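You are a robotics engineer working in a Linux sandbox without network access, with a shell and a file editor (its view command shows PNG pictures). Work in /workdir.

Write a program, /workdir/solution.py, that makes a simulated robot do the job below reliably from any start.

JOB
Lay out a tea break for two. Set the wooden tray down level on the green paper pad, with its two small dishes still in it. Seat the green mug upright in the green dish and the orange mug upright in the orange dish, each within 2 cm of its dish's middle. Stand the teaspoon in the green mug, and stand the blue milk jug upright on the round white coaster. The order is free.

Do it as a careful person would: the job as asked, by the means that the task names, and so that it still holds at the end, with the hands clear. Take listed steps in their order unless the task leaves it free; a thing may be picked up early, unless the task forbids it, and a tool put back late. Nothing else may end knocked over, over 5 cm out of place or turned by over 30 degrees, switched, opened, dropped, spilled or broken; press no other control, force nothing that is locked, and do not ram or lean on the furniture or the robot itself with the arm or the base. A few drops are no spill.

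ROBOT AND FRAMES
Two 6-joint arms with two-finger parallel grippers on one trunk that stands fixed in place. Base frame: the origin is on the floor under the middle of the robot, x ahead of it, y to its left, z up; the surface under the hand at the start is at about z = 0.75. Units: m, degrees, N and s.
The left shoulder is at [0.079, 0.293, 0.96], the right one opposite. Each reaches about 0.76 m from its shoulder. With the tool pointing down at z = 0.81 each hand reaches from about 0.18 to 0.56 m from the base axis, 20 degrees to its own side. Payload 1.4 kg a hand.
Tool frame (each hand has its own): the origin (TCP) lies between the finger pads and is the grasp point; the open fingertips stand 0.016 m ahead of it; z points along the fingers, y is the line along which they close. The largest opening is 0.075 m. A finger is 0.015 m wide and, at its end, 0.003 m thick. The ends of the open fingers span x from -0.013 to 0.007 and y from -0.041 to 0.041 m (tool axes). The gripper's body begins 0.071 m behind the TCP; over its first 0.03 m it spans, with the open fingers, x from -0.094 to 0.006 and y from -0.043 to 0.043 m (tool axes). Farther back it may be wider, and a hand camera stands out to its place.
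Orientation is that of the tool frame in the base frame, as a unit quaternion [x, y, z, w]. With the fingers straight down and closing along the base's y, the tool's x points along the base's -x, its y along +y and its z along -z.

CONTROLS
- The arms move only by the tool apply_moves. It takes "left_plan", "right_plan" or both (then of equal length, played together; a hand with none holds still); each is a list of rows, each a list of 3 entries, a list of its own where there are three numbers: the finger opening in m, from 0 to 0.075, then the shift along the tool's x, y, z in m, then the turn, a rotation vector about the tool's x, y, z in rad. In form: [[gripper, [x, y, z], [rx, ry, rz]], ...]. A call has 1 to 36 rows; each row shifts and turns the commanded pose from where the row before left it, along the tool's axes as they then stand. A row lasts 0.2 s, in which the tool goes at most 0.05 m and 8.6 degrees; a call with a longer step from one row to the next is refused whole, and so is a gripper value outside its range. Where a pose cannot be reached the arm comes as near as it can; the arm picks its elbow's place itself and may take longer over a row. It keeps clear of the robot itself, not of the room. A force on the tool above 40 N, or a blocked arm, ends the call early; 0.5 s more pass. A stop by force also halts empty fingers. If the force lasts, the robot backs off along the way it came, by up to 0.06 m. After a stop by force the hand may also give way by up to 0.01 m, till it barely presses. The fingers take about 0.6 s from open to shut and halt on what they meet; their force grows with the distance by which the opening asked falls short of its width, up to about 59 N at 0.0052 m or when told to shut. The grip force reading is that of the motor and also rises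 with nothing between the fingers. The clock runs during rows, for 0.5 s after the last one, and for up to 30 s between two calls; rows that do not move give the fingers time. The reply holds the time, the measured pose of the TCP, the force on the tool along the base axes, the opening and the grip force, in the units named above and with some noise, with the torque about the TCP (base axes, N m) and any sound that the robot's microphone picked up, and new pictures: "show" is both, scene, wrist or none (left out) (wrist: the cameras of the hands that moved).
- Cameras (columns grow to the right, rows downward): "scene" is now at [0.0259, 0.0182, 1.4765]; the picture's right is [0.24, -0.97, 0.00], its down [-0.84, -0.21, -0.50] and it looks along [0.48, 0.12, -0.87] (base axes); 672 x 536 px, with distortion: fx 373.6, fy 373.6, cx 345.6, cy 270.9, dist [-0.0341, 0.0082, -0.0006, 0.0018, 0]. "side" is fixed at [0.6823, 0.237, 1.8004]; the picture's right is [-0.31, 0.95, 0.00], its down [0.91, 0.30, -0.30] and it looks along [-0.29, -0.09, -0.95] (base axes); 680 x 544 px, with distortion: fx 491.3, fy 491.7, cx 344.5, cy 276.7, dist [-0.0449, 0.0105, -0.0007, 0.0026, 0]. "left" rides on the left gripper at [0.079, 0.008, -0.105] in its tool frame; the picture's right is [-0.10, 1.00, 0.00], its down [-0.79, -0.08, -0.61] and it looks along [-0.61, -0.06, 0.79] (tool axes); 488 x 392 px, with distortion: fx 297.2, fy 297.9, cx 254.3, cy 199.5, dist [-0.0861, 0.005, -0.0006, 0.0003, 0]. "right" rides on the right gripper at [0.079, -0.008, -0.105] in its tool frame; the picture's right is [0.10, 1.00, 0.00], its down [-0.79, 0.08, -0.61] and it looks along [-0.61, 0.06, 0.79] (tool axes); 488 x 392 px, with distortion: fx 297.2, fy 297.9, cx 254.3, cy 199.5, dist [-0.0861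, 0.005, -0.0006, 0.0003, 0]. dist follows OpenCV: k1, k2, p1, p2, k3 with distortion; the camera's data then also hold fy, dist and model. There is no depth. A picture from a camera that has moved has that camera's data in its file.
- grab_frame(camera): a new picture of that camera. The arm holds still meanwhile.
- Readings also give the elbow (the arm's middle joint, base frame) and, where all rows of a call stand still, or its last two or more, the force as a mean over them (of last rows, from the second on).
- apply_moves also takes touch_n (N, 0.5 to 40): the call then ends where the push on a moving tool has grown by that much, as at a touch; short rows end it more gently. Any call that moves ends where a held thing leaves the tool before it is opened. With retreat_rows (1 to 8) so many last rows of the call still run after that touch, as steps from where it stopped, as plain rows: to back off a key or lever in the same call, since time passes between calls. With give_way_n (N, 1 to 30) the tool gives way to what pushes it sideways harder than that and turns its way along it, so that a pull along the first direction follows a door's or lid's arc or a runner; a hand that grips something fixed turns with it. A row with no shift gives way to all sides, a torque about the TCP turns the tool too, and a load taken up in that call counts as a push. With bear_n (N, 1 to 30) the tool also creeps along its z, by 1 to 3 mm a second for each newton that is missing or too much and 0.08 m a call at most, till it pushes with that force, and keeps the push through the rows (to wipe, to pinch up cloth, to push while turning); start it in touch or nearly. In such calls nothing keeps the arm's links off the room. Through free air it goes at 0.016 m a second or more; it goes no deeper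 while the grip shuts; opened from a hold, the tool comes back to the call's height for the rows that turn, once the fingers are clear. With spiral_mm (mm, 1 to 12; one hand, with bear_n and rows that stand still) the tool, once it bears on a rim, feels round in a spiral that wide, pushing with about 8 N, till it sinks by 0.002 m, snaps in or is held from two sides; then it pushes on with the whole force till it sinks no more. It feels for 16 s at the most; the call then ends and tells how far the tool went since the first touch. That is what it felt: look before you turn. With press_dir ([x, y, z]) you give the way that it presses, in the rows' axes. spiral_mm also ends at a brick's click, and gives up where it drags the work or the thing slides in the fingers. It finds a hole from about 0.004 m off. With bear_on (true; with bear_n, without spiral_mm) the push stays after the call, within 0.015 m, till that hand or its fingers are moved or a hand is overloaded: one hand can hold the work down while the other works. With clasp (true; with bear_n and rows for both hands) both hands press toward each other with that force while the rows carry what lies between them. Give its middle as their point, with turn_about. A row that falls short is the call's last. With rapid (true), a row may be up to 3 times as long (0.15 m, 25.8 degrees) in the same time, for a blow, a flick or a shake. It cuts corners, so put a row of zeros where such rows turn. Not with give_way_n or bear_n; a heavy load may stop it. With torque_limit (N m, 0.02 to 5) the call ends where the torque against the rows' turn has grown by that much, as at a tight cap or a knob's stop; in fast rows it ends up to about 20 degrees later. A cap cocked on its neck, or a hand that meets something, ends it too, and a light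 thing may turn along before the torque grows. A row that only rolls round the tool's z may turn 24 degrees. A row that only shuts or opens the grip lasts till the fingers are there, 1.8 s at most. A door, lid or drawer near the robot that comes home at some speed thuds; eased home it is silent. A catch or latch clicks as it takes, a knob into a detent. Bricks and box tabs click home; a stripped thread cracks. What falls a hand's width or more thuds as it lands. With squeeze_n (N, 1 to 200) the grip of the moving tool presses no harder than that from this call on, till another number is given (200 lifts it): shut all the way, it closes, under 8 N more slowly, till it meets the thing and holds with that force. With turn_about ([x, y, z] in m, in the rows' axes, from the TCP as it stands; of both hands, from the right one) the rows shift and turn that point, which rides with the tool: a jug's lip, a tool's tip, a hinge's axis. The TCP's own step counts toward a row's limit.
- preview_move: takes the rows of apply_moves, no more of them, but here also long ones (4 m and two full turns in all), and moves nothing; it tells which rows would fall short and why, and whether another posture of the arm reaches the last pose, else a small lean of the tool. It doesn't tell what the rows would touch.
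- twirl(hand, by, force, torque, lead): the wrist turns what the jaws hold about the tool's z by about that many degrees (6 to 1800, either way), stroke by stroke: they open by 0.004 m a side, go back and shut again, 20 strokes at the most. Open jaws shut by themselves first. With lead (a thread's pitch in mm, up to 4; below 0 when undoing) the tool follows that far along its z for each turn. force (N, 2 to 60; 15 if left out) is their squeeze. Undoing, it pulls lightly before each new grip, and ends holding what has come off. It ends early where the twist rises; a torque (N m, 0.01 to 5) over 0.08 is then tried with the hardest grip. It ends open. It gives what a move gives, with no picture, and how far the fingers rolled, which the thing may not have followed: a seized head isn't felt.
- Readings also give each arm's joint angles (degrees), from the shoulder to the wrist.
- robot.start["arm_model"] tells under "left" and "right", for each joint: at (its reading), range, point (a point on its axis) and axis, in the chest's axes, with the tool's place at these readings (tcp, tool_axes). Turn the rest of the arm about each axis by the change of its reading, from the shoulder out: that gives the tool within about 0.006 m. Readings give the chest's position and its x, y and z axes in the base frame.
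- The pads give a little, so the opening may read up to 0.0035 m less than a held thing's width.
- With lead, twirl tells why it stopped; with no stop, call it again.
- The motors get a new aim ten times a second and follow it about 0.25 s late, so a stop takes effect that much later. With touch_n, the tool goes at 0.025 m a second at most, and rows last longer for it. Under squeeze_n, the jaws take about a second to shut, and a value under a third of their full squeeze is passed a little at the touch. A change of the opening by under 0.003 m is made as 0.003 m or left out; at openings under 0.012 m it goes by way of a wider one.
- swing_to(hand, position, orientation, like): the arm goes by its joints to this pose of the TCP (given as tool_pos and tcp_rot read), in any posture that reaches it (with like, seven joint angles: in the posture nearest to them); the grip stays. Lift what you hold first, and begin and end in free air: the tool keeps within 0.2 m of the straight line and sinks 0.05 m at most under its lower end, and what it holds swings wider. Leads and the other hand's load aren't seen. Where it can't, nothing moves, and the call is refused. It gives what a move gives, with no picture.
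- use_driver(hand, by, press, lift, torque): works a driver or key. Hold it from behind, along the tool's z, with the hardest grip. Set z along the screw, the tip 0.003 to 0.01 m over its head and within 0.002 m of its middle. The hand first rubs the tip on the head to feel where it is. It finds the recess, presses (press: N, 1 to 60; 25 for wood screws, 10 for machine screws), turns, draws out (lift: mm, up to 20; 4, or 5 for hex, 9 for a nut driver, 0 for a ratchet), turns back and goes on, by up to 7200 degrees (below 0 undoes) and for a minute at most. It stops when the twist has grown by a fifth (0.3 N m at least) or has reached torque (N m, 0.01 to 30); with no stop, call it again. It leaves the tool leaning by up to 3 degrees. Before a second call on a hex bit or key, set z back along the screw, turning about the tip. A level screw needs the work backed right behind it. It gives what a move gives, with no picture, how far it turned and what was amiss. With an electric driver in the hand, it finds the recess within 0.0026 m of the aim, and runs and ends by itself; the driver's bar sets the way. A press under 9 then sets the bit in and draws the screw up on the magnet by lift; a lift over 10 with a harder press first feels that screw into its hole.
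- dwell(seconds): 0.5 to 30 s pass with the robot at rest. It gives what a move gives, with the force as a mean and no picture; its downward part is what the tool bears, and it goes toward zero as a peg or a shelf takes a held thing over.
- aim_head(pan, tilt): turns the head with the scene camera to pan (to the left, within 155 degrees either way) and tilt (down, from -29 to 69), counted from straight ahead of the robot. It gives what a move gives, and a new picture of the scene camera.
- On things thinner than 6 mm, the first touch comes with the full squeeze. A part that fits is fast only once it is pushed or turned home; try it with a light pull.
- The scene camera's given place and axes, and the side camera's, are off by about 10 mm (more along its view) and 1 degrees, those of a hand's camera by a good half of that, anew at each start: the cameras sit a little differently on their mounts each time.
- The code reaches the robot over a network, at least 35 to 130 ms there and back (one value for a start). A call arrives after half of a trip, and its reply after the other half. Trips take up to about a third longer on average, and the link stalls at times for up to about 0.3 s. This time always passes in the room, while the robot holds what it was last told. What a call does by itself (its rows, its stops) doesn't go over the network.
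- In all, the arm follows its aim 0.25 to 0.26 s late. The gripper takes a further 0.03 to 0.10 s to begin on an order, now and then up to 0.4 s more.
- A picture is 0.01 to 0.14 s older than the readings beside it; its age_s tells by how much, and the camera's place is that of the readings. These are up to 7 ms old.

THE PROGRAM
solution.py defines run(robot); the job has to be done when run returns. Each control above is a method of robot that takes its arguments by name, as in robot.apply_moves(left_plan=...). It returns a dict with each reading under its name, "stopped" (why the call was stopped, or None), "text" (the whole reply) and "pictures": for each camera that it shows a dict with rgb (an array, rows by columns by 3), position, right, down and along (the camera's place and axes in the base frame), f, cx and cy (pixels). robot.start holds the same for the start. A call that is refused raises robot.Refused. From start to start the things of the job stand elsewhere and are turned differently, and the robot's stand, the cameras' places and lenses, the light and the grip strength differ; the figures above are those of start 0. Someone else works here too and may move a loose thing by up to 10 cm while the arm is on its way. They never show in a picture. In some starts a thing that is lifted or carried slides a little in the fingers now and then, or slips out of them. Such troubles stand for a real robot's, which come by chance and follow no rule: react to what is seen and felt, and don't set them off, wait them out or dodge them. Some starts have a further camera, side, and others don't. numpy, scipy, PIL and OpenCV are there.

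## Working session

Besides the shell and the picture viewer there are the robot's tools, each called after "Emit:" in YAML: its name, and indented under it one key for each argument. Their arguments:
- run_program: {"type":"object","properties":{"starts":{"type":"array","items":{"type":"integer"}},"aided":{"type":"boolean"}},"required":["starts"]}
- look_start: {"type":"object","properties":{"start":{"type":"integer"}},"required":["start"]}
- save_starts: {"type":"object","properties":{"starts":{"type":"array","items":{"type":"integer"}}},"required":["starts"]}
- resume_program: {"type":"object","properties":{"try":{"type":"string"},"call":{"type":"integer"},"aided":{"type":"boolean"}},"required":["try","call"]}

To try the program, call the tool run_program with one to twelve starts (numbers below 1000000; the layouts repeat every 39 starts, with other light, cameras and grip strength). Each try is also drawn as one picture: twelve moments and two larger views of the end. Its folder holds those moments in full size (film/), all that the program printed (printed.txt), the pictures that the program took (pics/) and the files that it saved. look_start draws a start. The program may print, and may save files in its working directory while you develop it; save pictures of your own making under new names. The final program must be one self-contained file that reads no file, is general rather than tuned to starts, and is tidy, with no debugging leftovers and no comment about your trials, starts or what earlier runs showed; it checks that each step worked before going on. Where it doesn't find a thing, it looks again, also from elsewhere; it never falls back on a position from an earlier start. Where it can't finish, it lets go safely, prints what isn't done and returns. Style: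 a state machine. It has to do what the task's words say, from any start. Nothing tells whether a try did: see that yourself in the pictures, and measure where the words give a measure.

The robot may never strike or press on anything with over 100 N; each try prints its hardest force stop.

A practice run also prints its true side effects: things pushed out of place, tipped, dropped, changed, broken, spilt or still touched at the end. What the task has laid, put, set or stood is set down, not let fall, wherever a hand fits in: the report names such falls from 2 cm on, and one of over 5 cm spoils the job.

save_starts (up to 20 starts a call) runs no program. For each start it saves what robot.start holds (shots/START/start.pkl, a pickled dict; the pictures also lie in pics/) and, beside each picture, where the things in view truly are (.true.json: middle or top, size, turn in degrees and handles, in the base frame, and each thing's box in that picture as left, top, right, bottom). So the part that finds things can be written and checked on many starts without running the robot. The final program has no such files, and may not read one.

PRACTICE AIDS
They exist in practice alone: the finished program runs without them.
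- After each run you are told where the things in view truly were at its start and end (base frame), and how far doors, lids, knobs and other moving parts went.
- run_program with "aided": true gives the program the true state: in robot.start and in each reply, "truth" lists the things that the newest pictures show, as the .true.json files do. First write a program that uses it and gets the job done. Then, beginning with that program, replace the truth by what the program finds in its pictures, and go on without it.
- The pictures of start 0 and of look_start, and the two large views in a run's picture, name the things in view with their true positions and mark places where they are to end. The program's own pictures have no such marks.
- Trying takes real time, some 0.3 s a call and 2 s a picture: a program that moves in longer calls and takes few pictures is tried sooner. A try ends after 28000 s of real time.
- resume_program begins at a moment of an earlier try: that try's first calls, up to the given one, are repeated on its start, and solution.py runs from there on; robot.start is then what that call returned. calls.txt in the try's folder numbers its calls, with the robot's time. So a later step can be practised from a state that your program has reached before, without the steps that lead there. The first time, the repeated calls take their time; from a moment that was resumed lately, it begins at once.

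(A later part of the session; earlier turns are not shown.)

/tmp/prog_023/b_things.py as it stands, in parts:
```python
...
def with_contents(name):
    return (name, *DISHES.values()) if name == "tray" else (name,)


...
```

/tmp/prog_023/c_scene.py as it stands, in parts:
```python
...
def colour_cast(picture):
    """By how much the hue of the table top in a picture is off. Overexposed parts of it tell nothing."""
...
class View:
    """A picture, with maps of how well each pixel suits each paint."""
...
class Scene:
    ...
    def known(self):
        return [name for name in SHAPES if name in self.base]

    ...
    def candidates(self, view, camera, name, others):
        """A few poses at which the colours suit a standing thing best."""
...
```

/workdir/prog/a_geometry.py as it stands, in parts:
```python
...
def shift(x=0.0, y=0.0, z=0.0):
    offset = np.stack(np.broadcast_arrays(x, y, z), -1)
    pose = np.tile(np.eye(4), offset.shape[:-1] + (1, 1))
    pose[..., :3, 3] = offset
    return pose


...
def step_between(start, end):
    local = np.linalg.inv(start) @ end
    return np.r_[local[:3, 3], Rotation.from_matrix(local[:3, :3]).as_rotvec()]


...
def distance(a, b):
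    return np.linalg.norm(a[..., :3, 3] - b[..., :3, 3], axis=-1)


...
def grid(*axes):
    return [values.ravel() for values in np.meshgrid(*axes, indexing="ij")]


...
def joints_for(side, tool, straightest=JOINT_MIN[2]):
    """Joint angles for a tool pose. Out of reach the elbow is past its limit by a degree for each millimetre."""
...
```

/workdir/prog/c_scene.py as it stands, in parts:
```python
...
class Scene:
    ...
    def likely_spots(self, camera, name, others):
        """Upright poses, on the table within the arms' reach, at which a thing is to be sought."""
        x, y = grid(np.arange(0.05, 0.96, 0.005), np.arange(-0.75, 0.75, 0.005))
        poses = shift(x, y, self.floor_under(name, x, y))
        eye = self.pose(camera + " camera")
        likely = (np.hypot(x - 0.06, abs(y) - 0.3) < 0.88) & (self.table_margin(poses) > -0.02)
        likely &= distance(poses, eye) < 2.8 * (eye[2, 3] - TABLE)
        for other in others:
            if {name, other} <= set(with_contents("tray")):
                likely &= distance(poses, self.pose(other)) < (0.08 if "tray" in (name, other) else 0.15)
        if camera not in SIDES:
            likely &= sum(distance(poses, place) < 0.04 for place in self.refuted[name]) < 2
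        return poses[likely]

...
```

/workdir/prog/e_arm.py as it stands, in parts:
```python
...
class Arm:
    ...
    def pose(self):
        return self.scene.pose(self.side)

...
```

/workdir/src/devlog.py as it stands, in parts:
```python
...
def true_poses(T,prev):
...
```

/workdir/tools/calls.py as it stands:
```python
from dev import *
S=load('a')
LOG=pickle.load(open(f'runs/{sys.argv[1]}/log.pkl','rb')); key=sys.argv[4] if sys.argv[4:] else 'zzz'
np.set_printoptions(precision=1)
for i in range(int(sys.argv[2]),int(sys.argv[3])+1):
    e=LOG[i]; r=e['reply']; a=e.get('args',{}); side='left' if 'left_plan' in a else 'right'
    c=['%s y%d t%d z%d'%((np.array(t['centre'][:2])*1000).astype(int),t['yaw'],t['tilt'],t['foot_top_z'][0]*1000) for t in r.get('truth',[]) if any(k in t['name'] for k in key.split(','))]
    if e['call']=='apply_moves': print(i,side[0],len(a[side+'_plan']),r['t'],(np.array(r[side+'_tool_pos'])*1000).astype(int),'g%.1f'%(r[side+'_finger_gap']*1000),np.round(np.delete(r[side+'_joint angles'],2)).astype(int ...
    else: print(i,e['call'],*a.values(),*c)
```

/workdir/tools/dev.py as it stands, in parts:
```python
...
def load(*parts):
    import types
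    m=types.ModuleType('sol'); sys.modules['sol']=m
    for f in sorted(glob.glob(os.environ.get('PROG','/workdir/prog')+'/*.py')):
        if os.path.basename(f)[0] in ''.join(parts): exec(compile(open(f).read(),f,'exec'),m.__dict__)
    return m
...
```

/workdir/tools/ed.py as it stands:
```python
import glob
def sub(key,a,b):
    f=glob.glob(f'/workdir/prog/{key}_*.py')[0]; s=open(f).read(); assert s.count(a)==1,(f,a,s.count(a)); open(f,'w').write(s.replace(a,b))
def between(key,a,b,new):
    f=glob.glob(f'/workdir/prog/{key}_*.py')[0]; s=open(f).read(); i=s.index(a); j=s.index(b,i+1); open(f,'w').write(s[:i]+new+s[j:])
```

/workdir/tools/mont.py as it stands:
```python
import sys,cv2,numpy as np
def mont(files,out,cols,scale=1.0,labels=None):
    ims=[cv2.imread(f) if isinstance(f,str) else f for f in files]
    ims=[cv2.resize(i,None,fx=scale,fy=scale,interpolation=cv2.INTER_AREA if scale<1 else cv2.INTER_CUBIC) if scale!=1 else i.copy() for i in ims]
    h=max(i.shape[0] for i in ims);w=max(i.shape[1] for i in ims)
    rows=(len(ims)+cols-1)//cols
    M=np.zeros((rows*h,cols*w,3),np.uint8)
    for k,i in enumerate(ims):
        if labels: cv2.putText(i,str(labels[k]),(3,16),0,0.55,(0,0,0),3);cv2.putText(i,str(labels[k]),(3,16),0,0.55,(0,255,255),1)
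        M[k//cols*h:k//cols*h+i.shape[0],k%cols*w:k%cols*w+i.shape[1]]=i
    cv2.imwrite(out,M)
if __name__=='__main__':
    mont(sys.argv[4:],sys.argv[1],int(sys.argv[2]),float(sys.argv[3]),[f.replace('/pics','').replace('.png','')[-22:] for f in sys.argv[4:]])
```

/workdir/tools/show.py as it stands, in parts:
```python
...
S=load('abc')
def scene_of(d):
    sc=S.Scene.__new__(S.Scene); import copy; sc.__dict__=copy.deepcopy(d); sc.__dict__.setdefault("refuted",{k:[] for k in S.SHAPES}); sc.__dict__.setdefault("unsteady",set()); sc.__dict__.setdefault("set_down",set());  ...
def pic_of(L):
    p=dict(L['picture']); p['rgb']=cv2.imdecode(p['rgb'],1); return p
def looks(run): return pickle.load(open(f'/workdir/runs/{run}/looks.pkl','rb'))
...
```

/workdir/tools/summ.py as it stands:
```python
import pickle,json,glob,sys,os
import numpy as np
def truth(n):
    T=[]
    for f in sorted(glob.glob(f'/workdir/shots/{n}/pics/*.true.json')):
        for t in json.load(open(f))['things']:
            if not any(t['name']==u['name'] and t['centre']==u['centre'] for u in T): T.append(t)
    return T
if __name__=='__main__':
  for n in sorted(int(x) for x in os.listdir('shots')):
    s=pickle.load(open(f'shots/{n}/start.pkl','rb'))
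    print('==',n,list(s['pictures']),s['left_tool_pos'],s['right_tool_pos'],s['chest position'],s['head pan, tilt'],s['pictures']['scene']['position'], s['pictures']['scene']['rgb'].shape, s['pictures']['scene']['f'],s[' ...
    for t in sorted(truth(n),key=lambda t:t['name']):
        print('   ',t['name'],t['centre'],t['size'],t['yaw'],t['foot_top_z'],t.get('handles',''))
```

View /workdir/out/m1.png

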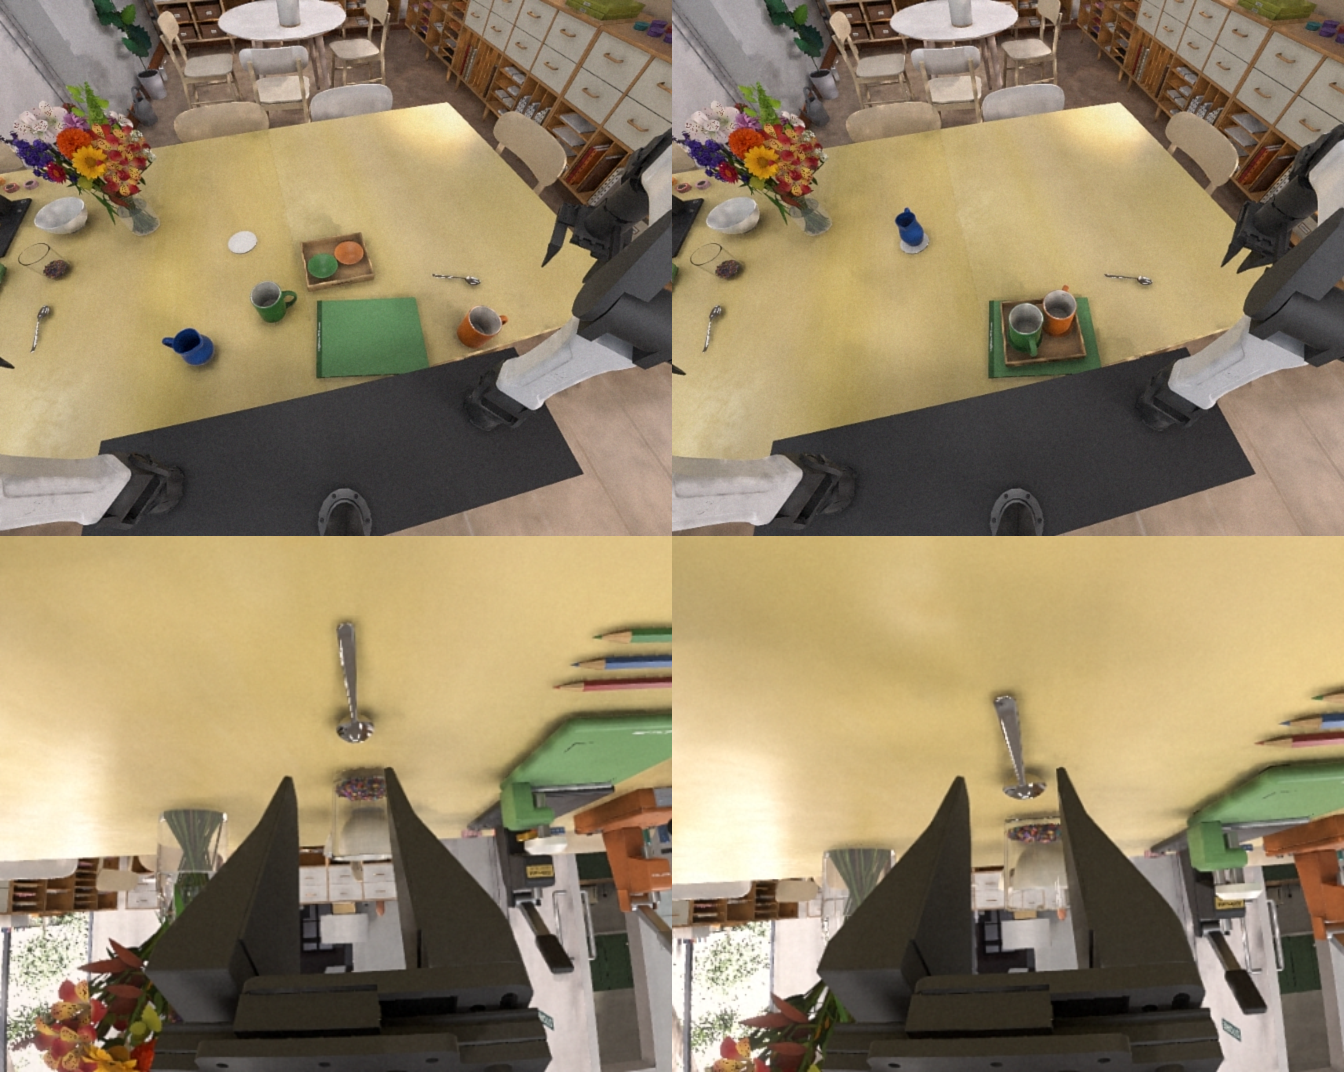

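```bash
cd /workdir && cat tools/dev.py | head -40; python3 - <<'E'
import json,glob,numpy as np
rows=[]
for n in range(39):
    T={}
    for f in glob.glob(f'shots/{n}/pics/*.true.json')+glob.glob(f'shots/{n}/*.true.json'):
        d=json.load(open(f)); d=d if isinstance(d,list) else d.get('things',d)
        for t in d: T[(t['name'],round(t['centre'][0],2),round(t['centre'][1],2))]=t
    pad=[k for k in T if 'pad' in k[0]][0]
    print(n,pad[1:],[(k[0],k[1],k[2],round(float(np.hypot(k[1]-pad[1],k[2]-pad[2])),2)) for k in T if 'spoon' in k[0]],'far',max((round(float(np.hypot(k[1]-pad[1],k[2]-pad[2])),2),k[0]) for k in T if 'spoon' not in k[0]))
E
```

```text
import sys,pickle,json,glob,os,time
sys.path[:0]=['/workdir/tools']
import numpy as np,cv2
from mont import mont
from summ import truth
np.set_printoptions(precision=4,suppress=True,linewidth=200)
def load(*parts):
    import types
    m=types.ModuleType('sol'); sys.modules['sol']=m
    for f in sorted(glob.glob(os.environ.get('PROG','/workdir/prog')+'/*.py')):
        if os.path.basename(f)[0] in ''.join(parts): exec(compile(open(f).read(),f,'exec'),m.__dict__)
    return m
def true_poses(S,T,prev=None):
    """truth list -> {name: pose}; mugs and dishes are told apart by side (or by nearness to prev)."""
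    out={}; tr=[t for t in T if 'tray' in t['name']]; ty=tr[0]['yaw']+90 if tr else 0
    for keys,nm,off,dy in ((('green mug','orange mug'),'mug',.0187,0),(('green dish','orange dish'),'dish',0,90),(('jug',),'jug',.0185,0),(('pad',),'pad',0,0),(('tray',),'tray',0,90),(('coaster',),'coaster',0,0),(('spoon',),'teaspoon',-.048,0)):
        c=sorted([t for t in T if nm in t['name']],key=lambda t:-(S.turn('z',-ty)[:3,:3]@t['centre'])[1])
        P=[S.shift(*t['centre'][:2],t['foot_top_z'][0])@S.turn('z',t['yaw']+dy)@S.shift(-off) for t in c]
        if prev and len(keys)==2:
            if len(P)==1: keys=[min(keys,key=lambda k:S.distance(prev[k],P[0]))]
            elif len(P)==2 and sum(S.distance(prev[k],p) for k,p in zip(keys,P))>sum(S.distance(prev[k],p) for k,p in zip(keys,P[::-1])): P=P[::-1]
        out.update(zip(keys,P))
    return out
def draw(S,sc,pic,camera,scale=1,names=None):
    v=S.View(pic); im=cv2.resize(pic['rgb'][...,::-1].copy(),None,fx=scale,fy=scale,interpolation=cv2.INTER_CUBIC)
    L=sc.layers(camera,names or sc.known()); layer,behind,X,n=v.trace(L,3)
    for a,l in zip(v.pixels(X),layer):
        cv2.circle(im,tuple(np.round((a+.5)*scale-.5).astype(int)),0 if scale<1.5 else 1,(0,0,255) if L[l-1][0] in sc.missing else (255,0,255),-1)
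    return im
def errs(S,sc,W):
    out={}
    for k in sc.known():
        if k in W:
            T=sc.pose(k); dy=S.wrap(S.yaw_of(T)-S.yaw_of(W[k]))
            if k in('tray','pad'): dy=(dy+90)%180-90
            if 'dish' in k or k=='coaster': dy=0
            out[k]=np.r_[(T-W[k])[:3,3]*1000,dy]
    return out
0 (0.42, 0.06) [('teaspoon', 0.53, -0.13, 0.22)] far (0.5, 'milk jug')
1 (0.42, 0.05) [('teaspoon', 0.64, -0.32, 0.43)] far (0.45, 'milk jug')
2 (0.34, -0.01) [('teaspoon', 0.56, -0.31, 0.37)] far (0.47, 'coaster blank')
3 (0.45, -0.01) [('teaspoon', 0.58, -0.27, 0.29)] far (0.47, 'coaster blank')
4 (0.35, -0.19) [('teaspoon', 0.55, -0.32, 0.24)] far (0.49, 'coaster blank')
5 (0.46, 0.01) [('teaspoon', 0.67, -0.31, 0.38)] far (0.51, 'coaster blank')
6 (0.39, 0.2) [('teaspoon', 0.61, -0.16, 0.42)] far (0.43, 'coaster blank')
7 (0.44, -0.0) [('teaspoon', 0.64, -0.22, 0.3)] far (0.43, 'coaster blank')
8 (0.35, 0.07) [('teaspoon', 0.61, -0.26, 0.42)] far (0.48, 'milk jug')
9 (0.35, -0.24) [('teaspoon', 0.25, -0.55, 0.33)] far (0.45, 'coaster blank')
10 (0.4, -0.06) [('teaspoon', 0.64, -0.4, 0.42)] far (0.52, 'milk jug')
11 (0.32, 0.3) [('teaspoon', 0.62, 0.01, 0.42)] far (0.38, 'coaster blank')
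12 (0.35, -0.16) [('teaspoon', 0.6, -0.45, 0.38)] far (0.48, 'coaster blank')
13 (0.43, 0.02) [('teaspoon', 0.67, -0.22, 0.34)] far (0.48, 'coaster blank')
14 (0.36, -0.07) [('teaspoon', 0.64, -0.41, 0.44)] far (0.52, 'coaster blank')
15 (0.42, -0.07) [('teaspoon', 0.58, -0.41, 0.38)] far (0.45, 'milk jug')
16 (0.42, 0.0) [('teaspoon', 0.66, -0.35, 0.42)] far (0.44, 'coaster blank')
17 (0.47, 0.01) [('teaspoon', 0.67, -0.26, 0.34)] far (0.46, 'coaster blank')
18 (0.4, -0.05) [('teaspoon', 0.62, -0.37, 0.39)] far (0.38, 'coaster blank')
19 (0.39, -0.01) [('teaspoon', 0.61, -0.13, 0.25)] far (0.52, 'coaster blank')
20 (0.3, -0.14) [('teaspoon', 0.41, -0.44, 0.32)] far (0.51, 'coaster blank')
21 (0.42, -0.03) [('teaspoon', 0.65, -0.34, 0.39)] far (0.44, 'milk jug')
22 (0.41, 0.07) [('teaspoon', 0.56, -0.3, 0.4)] far (0.38, 'mug')
23 (0.39, -0.07) [('teaspoon', 0.64, -0.4, 0.41)] far (0.39, 'mug')
24 (0.36, -0.18) [('teaspoon', 0.39, -0.41, 0.23)] far (0.36, 'mug')
25 (0.32, -0.05) [('teaspoon', 0.52, -0.21, 0.26)] far (0.46, 'coaster blank')
26 (0.41, 0.09) [('teaspoon', 0.55, -0.36, 0.47)] far (0.36, 'coaster blank')
27 (0.5, -0.03) [('teaspoon', 0.8, -0.27, 0.38)] far (0.45, 'milk jug')
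28 (0.35, 0.0) [('teaspoon', 0.61, -0.15, 0.3)] far (0.52, 'milk jug')
29 (0.37, -0.13) [('teaspoon', 0.57, -0.33, 0.28)] far (0.48, 'coaster blank')
30 (0.29, -0.21) [('teaspoon', 0.29, -0.55, 0.34)] far (0.48, 'coaster blank')
31 (0.33, -0.06) [('teaspoon', 0.53, -0.28, 0.3)] far (0.49, 'coaster blank')
32 (0.27, -0.08) [('teaspoon', 0.51, -0.39, 0.39)] far (0.48, 'coaster blank')
33 (0.47, -0.18) [('teaspoon', 0.57, -0.46, 0.3)] far (0.31, 'coaster blank')
34 (0.29, -0.28) [('teaspoon', 0.28, -0.56, 0.28)] far (0.48, 'coaster blank')
35 (0.28, -0.14) [('teaspoon', 0.46, -0.4, 0.32)] far (0.51, 'milk jug')
36 (0.46, -0.17) [('teaspoon', 0.68, -0.3, 0.26)] far (0.42, 'coaster blank')
37 (0.4, -0.08) [('teaspoon', 0.54, -0.37, 0.32)] far (0.51, 'coaster blank')
38 (0.4, -0.07) [('teaspoon', 0.68, -0.28, 0.35)] far (0.5, 'coaster blank')
```

```bash
cd /workdir && export OMP_NUM_THREADS=1; cat > /tmp/bead.py <<'E'
import sys; sys.path.insert(0,'/workdir/tools')
from show import *
seen={}
for d in sorted(glob.glob('runs/0*_start*'),reverse=True):
    n=int(d.split('start')[1])%39
    if n in seen or not os.path.exists(d+'/looks.pkl'): continue
    try: LK=looks(os.path.basename(d))
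    except Exception: continue
    if len(LK)<2 or LK[1]['camera']!='scene': continue
    seen[n]=1; L=LK[1]; sc=scene_of(L['after']); view=S.View(pic_of(L),S.colour_cast(pic_of(L)))
    if not hasattr(sc,'bare_table'): continue
    def spots(camera,name,others):
        x,y=S.grid(np.arange(0.05,1.1,0.005),np.arange(-1.1,1.3,0.005)); P=S.shift(x,y,.75)
        return P[S.distance(P,true)>.15]
    true=true_poses(S,truth(n))['spoon']
    sc.likely_spots=spots
    others=[k for k in sc.known() if k!='spoon']
    C=list(sc.candidates(view,'scene','spoon',others)); med=np.median([sc.pose(k)[:2,3] for k in others],0); pad=sc.pose('pad')[:2,3]
    f=lambda P:'(%.2f %.2f) pad %.2f med %.2f'%(*P[:2,3],np.hypot(*(P[:2,3]-pad)),np.hypot(*(P[:2,3]-med)))
    print(n,'tea',f(true),'|',*[f(c) for c in C],flush=True)
E
python3 /tmp/bead.py 2>&1 | sort -n | cut -c1-150
```

```text
0 tea (0.56 -0.16) pad 0.27 med 0.25 |
1 tea (0.68 -0.30) pad 0.44 med 0.38 | (0.63 0.90) pad 0.88 med 0.84
2 tea (0.53 -0.28) pad 0.32 med 0.28 | (0.63 0.81) pad 0.86 med 0.81 (0.91 0.60) pad 0.83 med 0.70 (1.00 0.64) pad 0.92 med 0.79
3 tea (0.63 -0.28) pad 0.33 med 0.31 |
4 tea (0.60 -0.32) pad 0.29 med 0.21 | (0.72 -1.10) pad 0.99 med 0.98
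5 tea (0.62 -0.30) pad 0.36 med 0.34 |
6 tea (0.57 -0.14) pad 0.39 med 0.35 | (0.90 -0.86) pad 1.18 med 1.11
7 tea (0.60 -0.24) pad 0.28 med 0.25 |
8 tea (0.59 -0.31) pad 0.46 med 0.41 |
9 tea (0.28 -0.51) pad 0.28 med 0.28 |
10 tea (0.67 -0.43) pad 0.46 med 0.39 |
11 tea (0.58 -0.01) pad 0.40 med 0.31 |
12 tea (0.58 -0.49) pad 0.41 med 0.36 |
13 tea (0.63 -0.19) pad 0.29 med 0.27 | (1.09 1.24) pad 1.39 med 1.27
14 tea (0.69 -0.41) pad 0.47 med 0.35 | (0.97 1.21) pad 1.42 med 1.32
15 tea (0.59 -0.36) pad 0.34 med 0.30 | (0.23 0.50) pad 0.60 med 0.69
16 tea (0.68 -0.30) pad 0.39 med 0.33 |
17 tea (0.63 -0.29) pad 0.34 med 0.30 |
18 tea (0.66 -0.36) pad 0.43 med 0.41 |
19 tea (0.56 -0.14) pad 0.22 med 0.17 |
20 tea (0.39 -0.48) pad 0.34 med 0.40 | (0.58 0.74) pad 0.93 med 0.84 (0.49 0.73) pad 0.90 med 0.82
21 tea (0.65 -0.39) pad 0.42 med 0.36 | (1.07 -0.81) pad 1.01 med 0.91 (0.77 1.10) pad 1.21 med 1.15
22 tea (0.51 -0.30) pad 0.42 med 0.43 |
23 tea (0.60 -0.39) pad 0.37 med 0.33 | (0.23 0.50) pad 0.60 med 0.67
24 tea (0.43 -0.39) pad 0.21 med 0.23 |
25 tea (0.57 -0.20) pad 0.30 med 0.17 | (0.53 0.75) pad 0.84 med 0.79 (0.46 0.74) pad 0.81 med 0.78
26 tea (0.57 -0.40) pad 0.52 med 0.45 | (0.67 0.91) pad 0.85 med 0.87 (0.58 0.90) pad 0.82 med 0.86
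27 tea (0.77 -0.23) pad 0.37 med 0.26 |
28 tea (0.57 -0.11) pad 0.25 med 0.16 | (0.64 0.89) pad 0.94 med 0.85 (0.92 0.65) pad 0.86 med 0.70
29 tea (0.62 -0.33) pad 0.31 med 0.21 |
30 tea (0.33 -0.57) pad 0.36 med 0.25 | (1.09 0.39) pad 1.00 med 0.98
31 tea (0.49 -0.27) pad 0.24 med 0.26 | (1.01 -0.80) pad 0.99 med 0.92 (0.72 -1.06) pad 1.06 med 1.06 (1.09 -0.81) pad 1.05 med 0.97
32 tea (0.52 -0.44) pad 0.43 med 0.38 | (0.80 1.29) pad 1.48 med 1.41
33 tea (0.55 -0.42) pad 0.25 med 0.26 | (0.96 -0.92) pad 0.88 med 0.82 (0.90 -0.88) pad 0.81 med 0.76
34 tea (0.24 -0.58) pad 0.30 med 0.29 | (1.08 0.26) pad 0.95 med 0.90
35 tea (0.50 -0.43) pad 0.37 med 0.32 | (0.70 0.78) pad 1.01 med 0.92
36 tea (0.63 -0.30) pad 0.21 med 0.19 | (0.96 -0.87) pad 0.86 med 0.83 (0.92 -0.83) pad 0.80 med 0.77 (0.80 -1.09) pad 0.99 med 0.99
37 tea (0.59 -0.38) pad 0.36 med 0.41 | (0.79 -1.02) pad 1.02 med 1.07 (1.05 -0.76) pad 0.96 med 0.92 (0.83 -1.08) pad 1.10 med 1.14
38 tea (0.66 -0.33) pad 0.39 med 0.33 |
```

```bash
cd /workdir && python3 - <<'E'
import sys; sys.path.insert(0,'tools')
from ed import *
sub('c','''        for other in others:
            if {name, other} <= set(with_contents("tray")):''','''        if name == "spoon":   # one that lies far from the tea things belongs to other work
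            likely &= "pad" in self.base and distance(poses, self.pose("pad")) < 0.68
        for other in others:
            if {name, other} <= set(with_contents("tray")):''')
E
cat tools/nt.sh tools/bo.sh; grep -v "^  L[0-9]*[a-z]* $" runs/026_start1030/notes.txt | sed -n '/approach.*spoon/,$p' | cut -c1-110 | grep -v "^survey"
```

```text
#!/bin/bash
# nt.sh RUN [pattern-to-start] [states]
awk -v p="${2:-begin}" '$0~p{on=1} on' /workdir/runs/$1/notes.txt | awk '/^  L/{printf "%s", $0; next} /^(survey|carry|set_down)/{printf " |%s",substr($1,1,3); next} {printf "\n%s",$0}' | sed 's/  */ /g; s/\[ /[/g; s/ t0\/0//g; s/ y0//g' | sed -n "2,$((${3:-20}+1))p" | cut -c1-${4:-420}; echo
#!/bin/bash
# the looks before each back_off / recover / search / staged move
for r in "$@"; do echo "== $r"; awk '/^  L/{n++; l=$0; next} /^(back_off|recover|search)|STOPPED|REFUSED/{print prev " >>" l " >> " $0; l=""} /^[a-z]/{prev=$1}' /workdir/runs/$r/notes.txt | sed 's/  */ /g; s/\[ /[/g; s/ t0\/0//g; s/ y0//g' | cut -c1-${W:-230} | head -${N:-14}; done
approach c145 t285 spoon* r [ 250 -520 1020] gap26.7 cost2.7 tilt30
grasp c151 t296 spoon* r [ 620 -387  803] gap33.7 off[ -3   1 -40   0   0   0]
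lift c159 t309 spoon* r [ 636 -376  767] gap2.1 off[  0  -2   0  -7  -1 -13]
carry c161 t312 spoon* r [ 638 -377  812] gap2.1
set_down c164 t315 spoon* r [ 585 -412  809] gap2.1
let_go c167 t321 spoon* r [ 582 -410  769] gap2.1 off[0 2 1]
approach c173 t335 spoon* r [ 249 -520 1019] gap22.1 cost1.6 tilt6
grasp c177 t346 spoon* r [ 586 -404  810] gap34.1 off[  0  -1 -42   0   0   1]
lift c181 t355 spoon* r [ 588 -403  766] gap6.0 off[0 0 0 0 0 0]
carry c183 t358 spoon* r [ 588 -403  803] gap6.0
set_down c186 t362 spoon* r [ 527 -404  804] gap6.0
let_go c191 t369 spoon* r [ 524 -405  766] gap6.0 off[-3 -1 -1]
approach c197 t382 spoon r [ 249 -519 1020] gap26.0 cost0.6 tilt10
grasp c201 t390 spoon r [ 504 -441  806] gap34.0 off[  2   0 -39   0   0   0]
lift c207 t401 spoon r [ 508 -437  766] gap7.8 off[-1  0  0  0  5  0]
bring_near c209 t404 spoon r [ 506 -435  804] gap1.3
carry c209 t404 spoon* r [ 506 -435  804] gap1.3
set_down c212 t406 spoon* r [ 511 -436  811] gap1.3
   STOPPED 215 stopped in row 6 (right hand): the held thing left the tool; the comma
recover c215 t411 spoon* r [ 510 -434  768] gap0.0
back_off c215 t411 spoon* r [ 510 -434  768] gap0.0 off[-2  0  0  0  6  0]
approach c220 t423 spoon r [ 250 -519 1020] gap34.0 cost1.3 tilt10
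grasp c224 t432 spoon r [ 527 -441  808] gap34.0 off[  1   1 -40   0   0   0]
lift c228 t441 spoon r [ 529 -433  765] gap7.2 off[-1  0  0  0  5  0]
bring_near c231 t445 spoon r [ 530 -434  805] gap7.2
   STOPPED 233 stopped in row 8 (right hand): the held thing left the tool; the comma
recover c233 t456 spoon r [ 612  -10 1015] gap0.0
back_off c233 t456 spoon r [ 612  -10 1015] gap0.0 off[ 140  -15 -226  -33  -77  -51]
approach c238 t469 spoon* r [ 250 -520 1020] gap34.0 cost4.6 tilt19
back_off c240 t477 spoon* r [516 -68 877] gap34.0 off[-192  -11  -46  -54    0 -150]
approach c245 t490 spoon l [ 248  522 1018] gap75.0 cost1.3 tilt30
grasp c249 t500 spoon l [563 138 806] gap34.2 off[ -1   1 -43  -1   0   0]
  L102le MISSING ['spoon']
back_off c251 t503 spoon l [563 117 769] gap34.2 off[-1  1  0  0  1  0]
  L103sc MISSING []
approach c256 t517 spoon* l [ 249  522 1017] gap34.2 cost5.1 tilt40
  L104le MISSING ['spoon']
back_off c258 t525 spoon* l [540  25 855] gap34.2 off[ -17    1 -102    0    1    0]
search c263 t539 
  L107le MISSING []
approach c267 t549 spoon l [ 250  520 1017] gap34.2 cost2.2 tilt30
grasp c271 t557 spoon l [561 139 806] gap34.2 off[  1   0 -42   0   0   0]
lift c275 t566 spoon l [568 119 769] gap2.4 off[-1  0  0  0  5  0]
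bring_near c277 t569 spoon l [567 120 806] gap2.4
carry c277 t569 spoon* l [567 120 806] gap2.4
set_down c280 t573 spoon* l [441 316 806] gap2.4
let_go c283 t579 spoon* l [443 317 769] gap2.4 off[4 2 1]
approach c289 t590 spoon l [ 248  522 1018] gap22.4 cost2.0 tilt30
grasp c293 t598 spoon l [442 332 803] gap34.4 off[  2   1 -40   1   0   0]
lift c297 t607 spoon l [443 312 773] gap1.0 off[-1  0  0  0  5  0]
bring_near c299 t610 spoon l [443 313 812] gap1.0
carry c299 t610 spoon* l [443 313 812] gap1.0
set_down c302 t612 spoon* l [439 316 805] gap1.0
let_go c308 t621 spoon* l [442 314 774] gap0.9 off[ 2 -2  9]
approach c314 t632 spoon l [ 247  522 1019] gap20.9 cost1.9 tilt30
grasp c318 t640 spoon l [432 330 803] gap33.9 off[  1  -1 -39   0   0   1]
lift c322 t648 spoon l [432 313 768] gap7.3 off[-1  0  0  0  5  0]
bring_near c324 t651 spoon l [433 314 806] gap7.3
   STOPPED 325 stopped in row 22 (left hand): the held thing left the tool; the comma
recover c325 t657 spoon l [411 217 939] gap0.1
back_off c325 t657 spoon l [411 217 939] gap0.1 off[ 116   15 -129   33  -36   46]
approach c330 t668 spoon l [ 249  520 1019] gap34.1 cost2.6 tilt0
grasp c334 t677 spoon l [497 182 807] gap34.1 off[  1  -1 -40   0   0   1]
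lift c338 t686 spoon l [499 181 768] gap7.5 off[-1  0  0  0  5  0]
bring_near c340 t689 spoon l [498 182 805] gap7.5
carry c342 t695 spoon l [ 392  157 1018] gap7.5
set_down c347 t700 spoon l [ 392   36 1016] gap7.5
let_go c352 t708 spoon l [391  34 905] gap7.5 off[0 1 0]
  L142le MISSING ['spoon']
  L143sc MISSING []
finish c358 t722 
```

```bash
cd /workdir && for r in 1035 1016 1018 1022 1033; do echo == $r; grep -v "^  L[0-9]*[a-z]* $" runs/026_start$r/notes.txt | sed -n '/approach.*spoon/,$p' | grep -v "^survey\|^grasp\|^set_down\|^finish" | sed 's/  */ /g; s/\[ /[/g; s/ t[0-9][0-9]* / /; s/stopped in row.*: the/the/' | cut -c1-90 | awk '/^approach/{printf "\n"} {printf "%s; ", $0}' | sed 's/ spoon//g; s/ off\[[^]]*\]//g' | cut -c1-330; echo; done
```

```text
== 1035

approach c148* r [252 -520 1019] gap27.8 cost4.3 tilt40;  L61ri MISSING ['spoon']; back_off c154* r [650 -322 768] gap33.9;  L62sc MISSING []; 
approach c159* r [250 -519 1018] gap33.9 cost3.9 tilt30; back_off c172* r [661 -322 771] gap33.9; 
approach c179* r [250 -520 1021] gap33.9 cost4.9 tilt40;  L71ri MISSING ['spoon']; back_off c185* r [655 -321 768] gap33.9;  L72sc MISSING []; 
approach c190* r [250 -518 1018] gap33.9 cost5.1 tilt30; back_off c200* r [668 -321 771] gap33.6; 
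approach c207* r [250 -520 1020] gap33.9 cost6.2 tilt40;  L80ri MISSING ['spoon']; back_off c213* r [635 -321 789] gap33.9;  L81sc MISSING []; 
approach c218* r [250 -520 1018] gap33.9 cost6.0 tilt30; lift c228* r [672 -333 770] gap2.2; carry c235* r [673 -331 812] gap2.2; let_go c245* r [564 -360 769] gap2.2; 
approach c251 r [250 -520 1021] gap22.4 cost2.3 tilt10; lift c261 r [569 -336 767] gap7.4; bring_near c263 r [568 -336 803] gap7.4; carry c265 r [632 -29 1010] gap7.4; let_go c277 r [418 11 902] gap7.4;  L105ri MISSING ['spoon'];  L106sc MISSING []; 

== 1016

approach c126 r [251 -520 1019] gap27.8 cost2.7 tilt19; back_off c130 r [583 -330 806] gap33.7; 
approach c135 r [251 -520 1020] gap33.7 cost3.6 tilt20; lift c143 r [581 -430 768] gap1.9; bring_near c145 r [580 -430 806] gap1.9; carry c145* r [580 -430 806] gap1.9; let_go c154* r [501 -443 770] gap1.9; 
approach c160 r [250 -521 1021] gap21.8 cost1.4 tilt10; lift c172 r [497 -447 767] gap7.8; bring_near c174 r [499 -447 806] gap7.8;  STOPPED 175 the held thing left the tool; the comm; recover c175 r [530 -88 1004] gap0.0; back_off c175 r [530 -88 1004] gap0.0; 
approach c180* r [249 -518 1019] gap34.0 cost5.6 tilt39; lift c190* r [670 -49 768] gap5.2; carry c193* r [670 -50 808] gap5.2; let_go c201* r [403 -314 767] gap5.2; 
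approach c207 r [251 -519 1019] gap25.2 cost1.7 tilt10; lift c215 r [427 -358 765] gap8.1; bring_near c217 r [426 -358 804] gap8.1; carry c219 r [551 -50 1018] gap8.1; let_go c227 r [327 32 906] gap8.1;  L93ri MISSING ['spoon']; search c233 ;  L97sc MISSING []; 

== 1018

approach c132 r [248 -524 1019] gap27.9 cost0.9 tilt29;  L60ri MISSING ['spoon']; back_off c138 r [490 -332 769] gap34.0;  L61sc MISSING []; 
approach c143 r [249 -521 1017] gap34.0 cost1.5 tilt29;  L64ri MISSING ['spoon']; back_off c149 r [500 -330 769] gap34.0;  L65sc MISSING []; 
approach c154 r [250 -520 1017] gap34.0 cost2.4 tilt19; lift c162 r [495 -333 768] gap7.8; bring_near c164 r [493 -334 804] gap7.8; carry c166 r [497 -65 1024] gap7.8; let_go c174 r [337 -153 919] gap8.2;  L75ri MISSING ['spoon'];  L76sc MISSING []; 

== 1022

approach c134* r [250 -520 1020] gap28.1 cost1.8 tilt29; lift c144* r [625 -253 768] gap1.8; carry c146* r [624 -253 803] gap1.8; let_go c154* r [500 -224 769] gap1.8; 
approach c160 r [248 -519 1017] gap22.0 cost0.5 tilt9; lift c168 r [491 -189 769] gap7.9; bring_near c170 r [489 -190 806] gap7.9; carry c172 r [507 49 1027] gap7.9; let_go c182 r [340 110 920] gap7.9;  L78ri MISSING ['spoon'];  L79sc MISSING []; 

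== 1033

approach c112* r [248 -520 1019] gap26.9 cost1.7 tilt29; lift c122* r [616 -136 766] gap6.2; carry c124* r [615 -138 801] gap6.2; let_go c130* r [501 -335 767] gap6.2; 
approach c136 r [247 -519 1018] gap26.2 cost0.6 tilt9; lift c144 r [495 -369 765] gap8.2; bring_near c146 r [495 -369 802] gap8.2; carry c149 r [550 -47 1027] gap8.2; let_go c157 r [360 22 917] gap8.2;  L68ri MISSING ['spoon'];  L69sc MISSING []; 
```

```bash
cd /workdir && export OMP_NUM_THREADS=1; sed -n '/approach c159/,/approach c207/p' runs/026_start1035/notes.txt | cut -c1-100 | tr '\n' ';' | sed 's/  */ /g'; python3 tools/show.py 026_start1035 60 61 67 71 026_start1018 59 60 64 026_start1030 102
```

```text
approach c159 t341 spoon* r [ 250 -519 1018] gap33.9 cost3.9 tilt30; L63ri ; L64ri ;grasp c163 t353 spoon* r [ 646 -307 807] gap33.9 off[ 2 1 -43 1 0 -1]; L65ri ; L66ri ; L67ri ;back_off c172 t373 spoon* r [ 661 -322 771] gap33.9 off[ 1 3 -2 2 1 -2];survey c177 t389 ; L68sc ;approach c179 t396 spoon* r [ 250 -520 1021] gap33.9 cost4.9 tilt40; L69ri ; L70ri ;grasp c183 t406 spoon* r [ 644 -303 802] gap33.9 off[ -7 1 -40 0 0 0]; L71ri MISSING ['spoon'];back_off c185 t409 spoon* r [ 655 -321 768] gap33.9 off[0 1 0 0 0 0];survey c188 t416 ; L72sc MISSING [];approach c190 t421 spoon* r [ 250 -518 1018] gap33.9 cost5.1 tilt30; L73ri ; L74ri ;grasp c194 t433 spoon* r [ 647 -306 805] gap33.9 off[ 1 0 -41 1 0 -1]; L75ri ; L76ri ;back_off c200 t447 spoon* r [ 668 -321 771] gap33.6 off[ 2 -4 0 2 1 1];survey c205 t463 ; L77sc ;approach c207 t470 spoon* r [ 250 -520 1020] gap33.9 cost6.2 tilt40;
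```

View /workdir/out/m1.png

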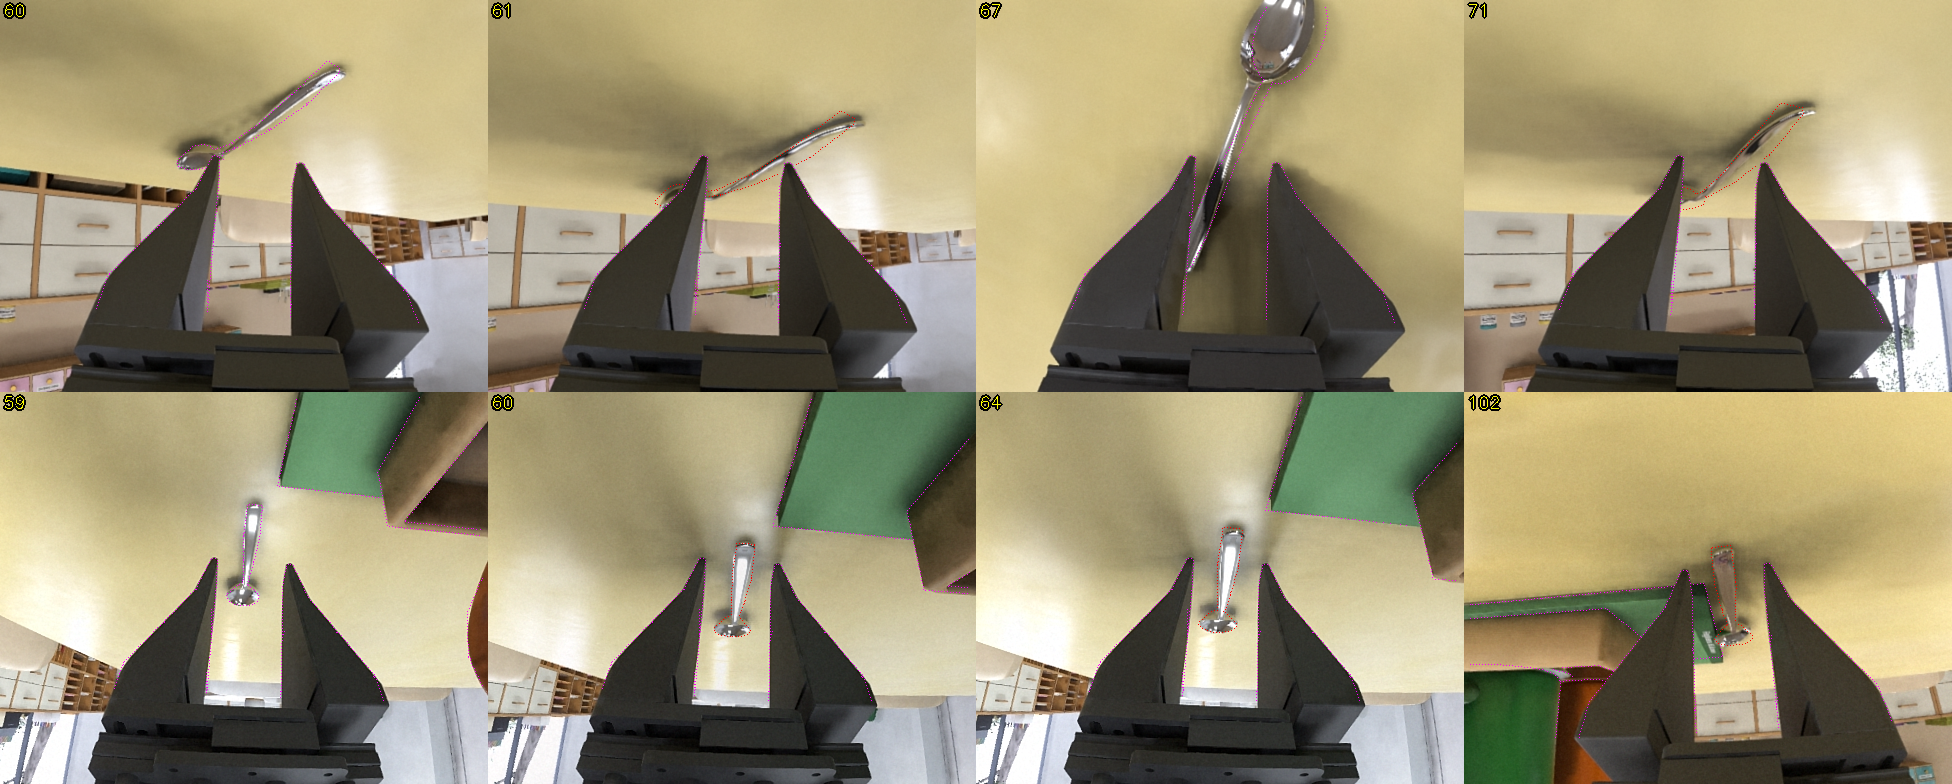

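```bash
cd /workdir && export OMP_NUM_THREADS=1; python3 tools/calls.py 026_start1035 160 172 | cut -c1-100; python3 - <<'E'
import sys; sys.path.insert(0,'/workdir/tools')
from show import *
np.set_printoptions(precision=1,suppress=True,linewidth=200)
LK=looks('026_start1035'); T=true_poses(S,truth(21))['spoon']
for i in (58,59,60,61,62,63,64,65,66,67,68,73,74,75,76):
    sc=scene_of(LK[i]['after']); print(i,LK[i]['camera'],S.step_between(T,sc.pose('spoon'))*[1e3,1e3,1e3,57,57,57],S.joints_for('right',sc.pose('right')),np.degrees(sc.mean[sc.slot['right joints']]))
E
```

```text
160 r 29 350.3 [ 627 -298  860] g33.9 [  12   62   47   59  117 -104] F [-5 -2  1]
161 grab_frame right
162 r 11 353.5 [ 638 -310  801] g33.9 [  10   71   43   55  117 -103] F [-7 -2  1]
163 grab_frame right
164 r 9 356.2 [ 648 -326  763] g33.9 [   8   81   32   57  116 -104] F [-3  0  2]
165 dwell 4
166 grab_frame right
167 r 5 362.8 [ 654 -324  760] g33.9 [   9   89   17   64  117 -103] F [-1  0  0]
168 dwell 4
169 grab_frame right
170 r 4 369.2 [ 652 -325  764] g33.9 [   9   87   20   62  117 -102] F [7 1 0]
171 dwell 4
172 grab_frame right
58 scene [ 3.8  9.6 -0.3 -0.1  0.2  3.8] [-48.2   5.4  89.1  75.5   0.4  -3.3] [ 0.4 -0.1 -0.1 -1.5  1.1 -2.1]
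59 right [ 3.7  9.3 -0.3 -0.2  0.2  4.7] [ 7.1 51.1 63.8 38.5 31.3 52.8] [ 0.5 -0.1 -0.  -1.6  1.1 -2. ]
60 right [ 3.3  9.  -0.4 -0.2  0.1  5. ] [ 4.5 58.4 63.1 29.7 29.3 49.2] [ 0.5 -0.1 -0.  -1.6  1.1 -2. ]
61 right [ 3.4  9.  -0.4 -0.2  0.1  5. ] [ 2.9 65.2 57.8 27.4 28.6 47.1] [ 0.5 -0.1 -0.  -1.6  1.1 -2. ]
62 scene [ 5.2 13.9  0.  -0.   0.   7.4] [-48.8   4.9  89.9  75.3  -0.6  -3.6] [ 0.5 -0.1 -0.  -1.6  1.1 -2. ]
63 right [ 3.2 11.9  0.  -0.  -0.   5.1] [  12.1   62.    47.5   57.1   28.  -106.3] [ 0.5 -0.1 -0.1 -1.6  1.1 -2. ]
64 right [ 4.2 12.9  0.  -0.  -0.   4.4] [  10.7   71.    43.3   52.8   28.2 -105.5] [ 0.5 -0.1 -0.1 -1.6  1.2 -2. ]
65 right [ 3.3 14.9 -0.   0.  -0.   3.3] [   8.9   79.3   35.1   52.8   27.8 -106.4] [ 0.5 -0.1 -0.1 -1.6  1.2 -2. ]
66 right [ 2.3 13.2 -0.  -0.  -0.   3.4] [   9.    84.    25.    57.2   28.  -105.3] [ 0.5 -0.1 -0.  -1.6  1.2 -2. ]
67 right [ 1.8 15.  -0.   0.  -0.   0.7] [   9.2   84.2   25.1   57.6   28.9 -105. ] [ 0.5 -0.1 -0.1 -1.6  1.2 -2. ]
68 scene [ 4.6 15.   0.  -0.   0.   7.9] [-49.2   4.9  89.1  75.8  -1.1  -4. ] [ 0.5 -0.1 -0.1 -1.7  1.2 -2. ]
73 right [ 2.5 12.7  0.  -0.  -0.   5.6] [  12.1   61.2   49.4   55.7   27.6 -106.9] [ 0.4 -0.1 -0.1 -1.6  1.1 -2.1]
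74 right [ 3.1 13.7  0.  -0.  -0.   4.7] [  10.8   70.9   43.8   51.8   28.  -105.9] [ 0.5 -0.1 -0.1 -1.7  1.1 -2.1]
75 right [ 2.8 15.3  0.  -0.  -0.   3.5] [   8.9   79.    35.5   52.5   27.6 -106.9] [ 0.5 -0.1 -0.1 -1.7  1.1 -2.1]
76 right [ 2.  17.6 -0.  -0.  -0.   3. ] [   9.2   84.5   25.    55.4   28.9 -105.2] [ 0.5 -0.  -0.2 -1.6  1.1 -2.1]
```

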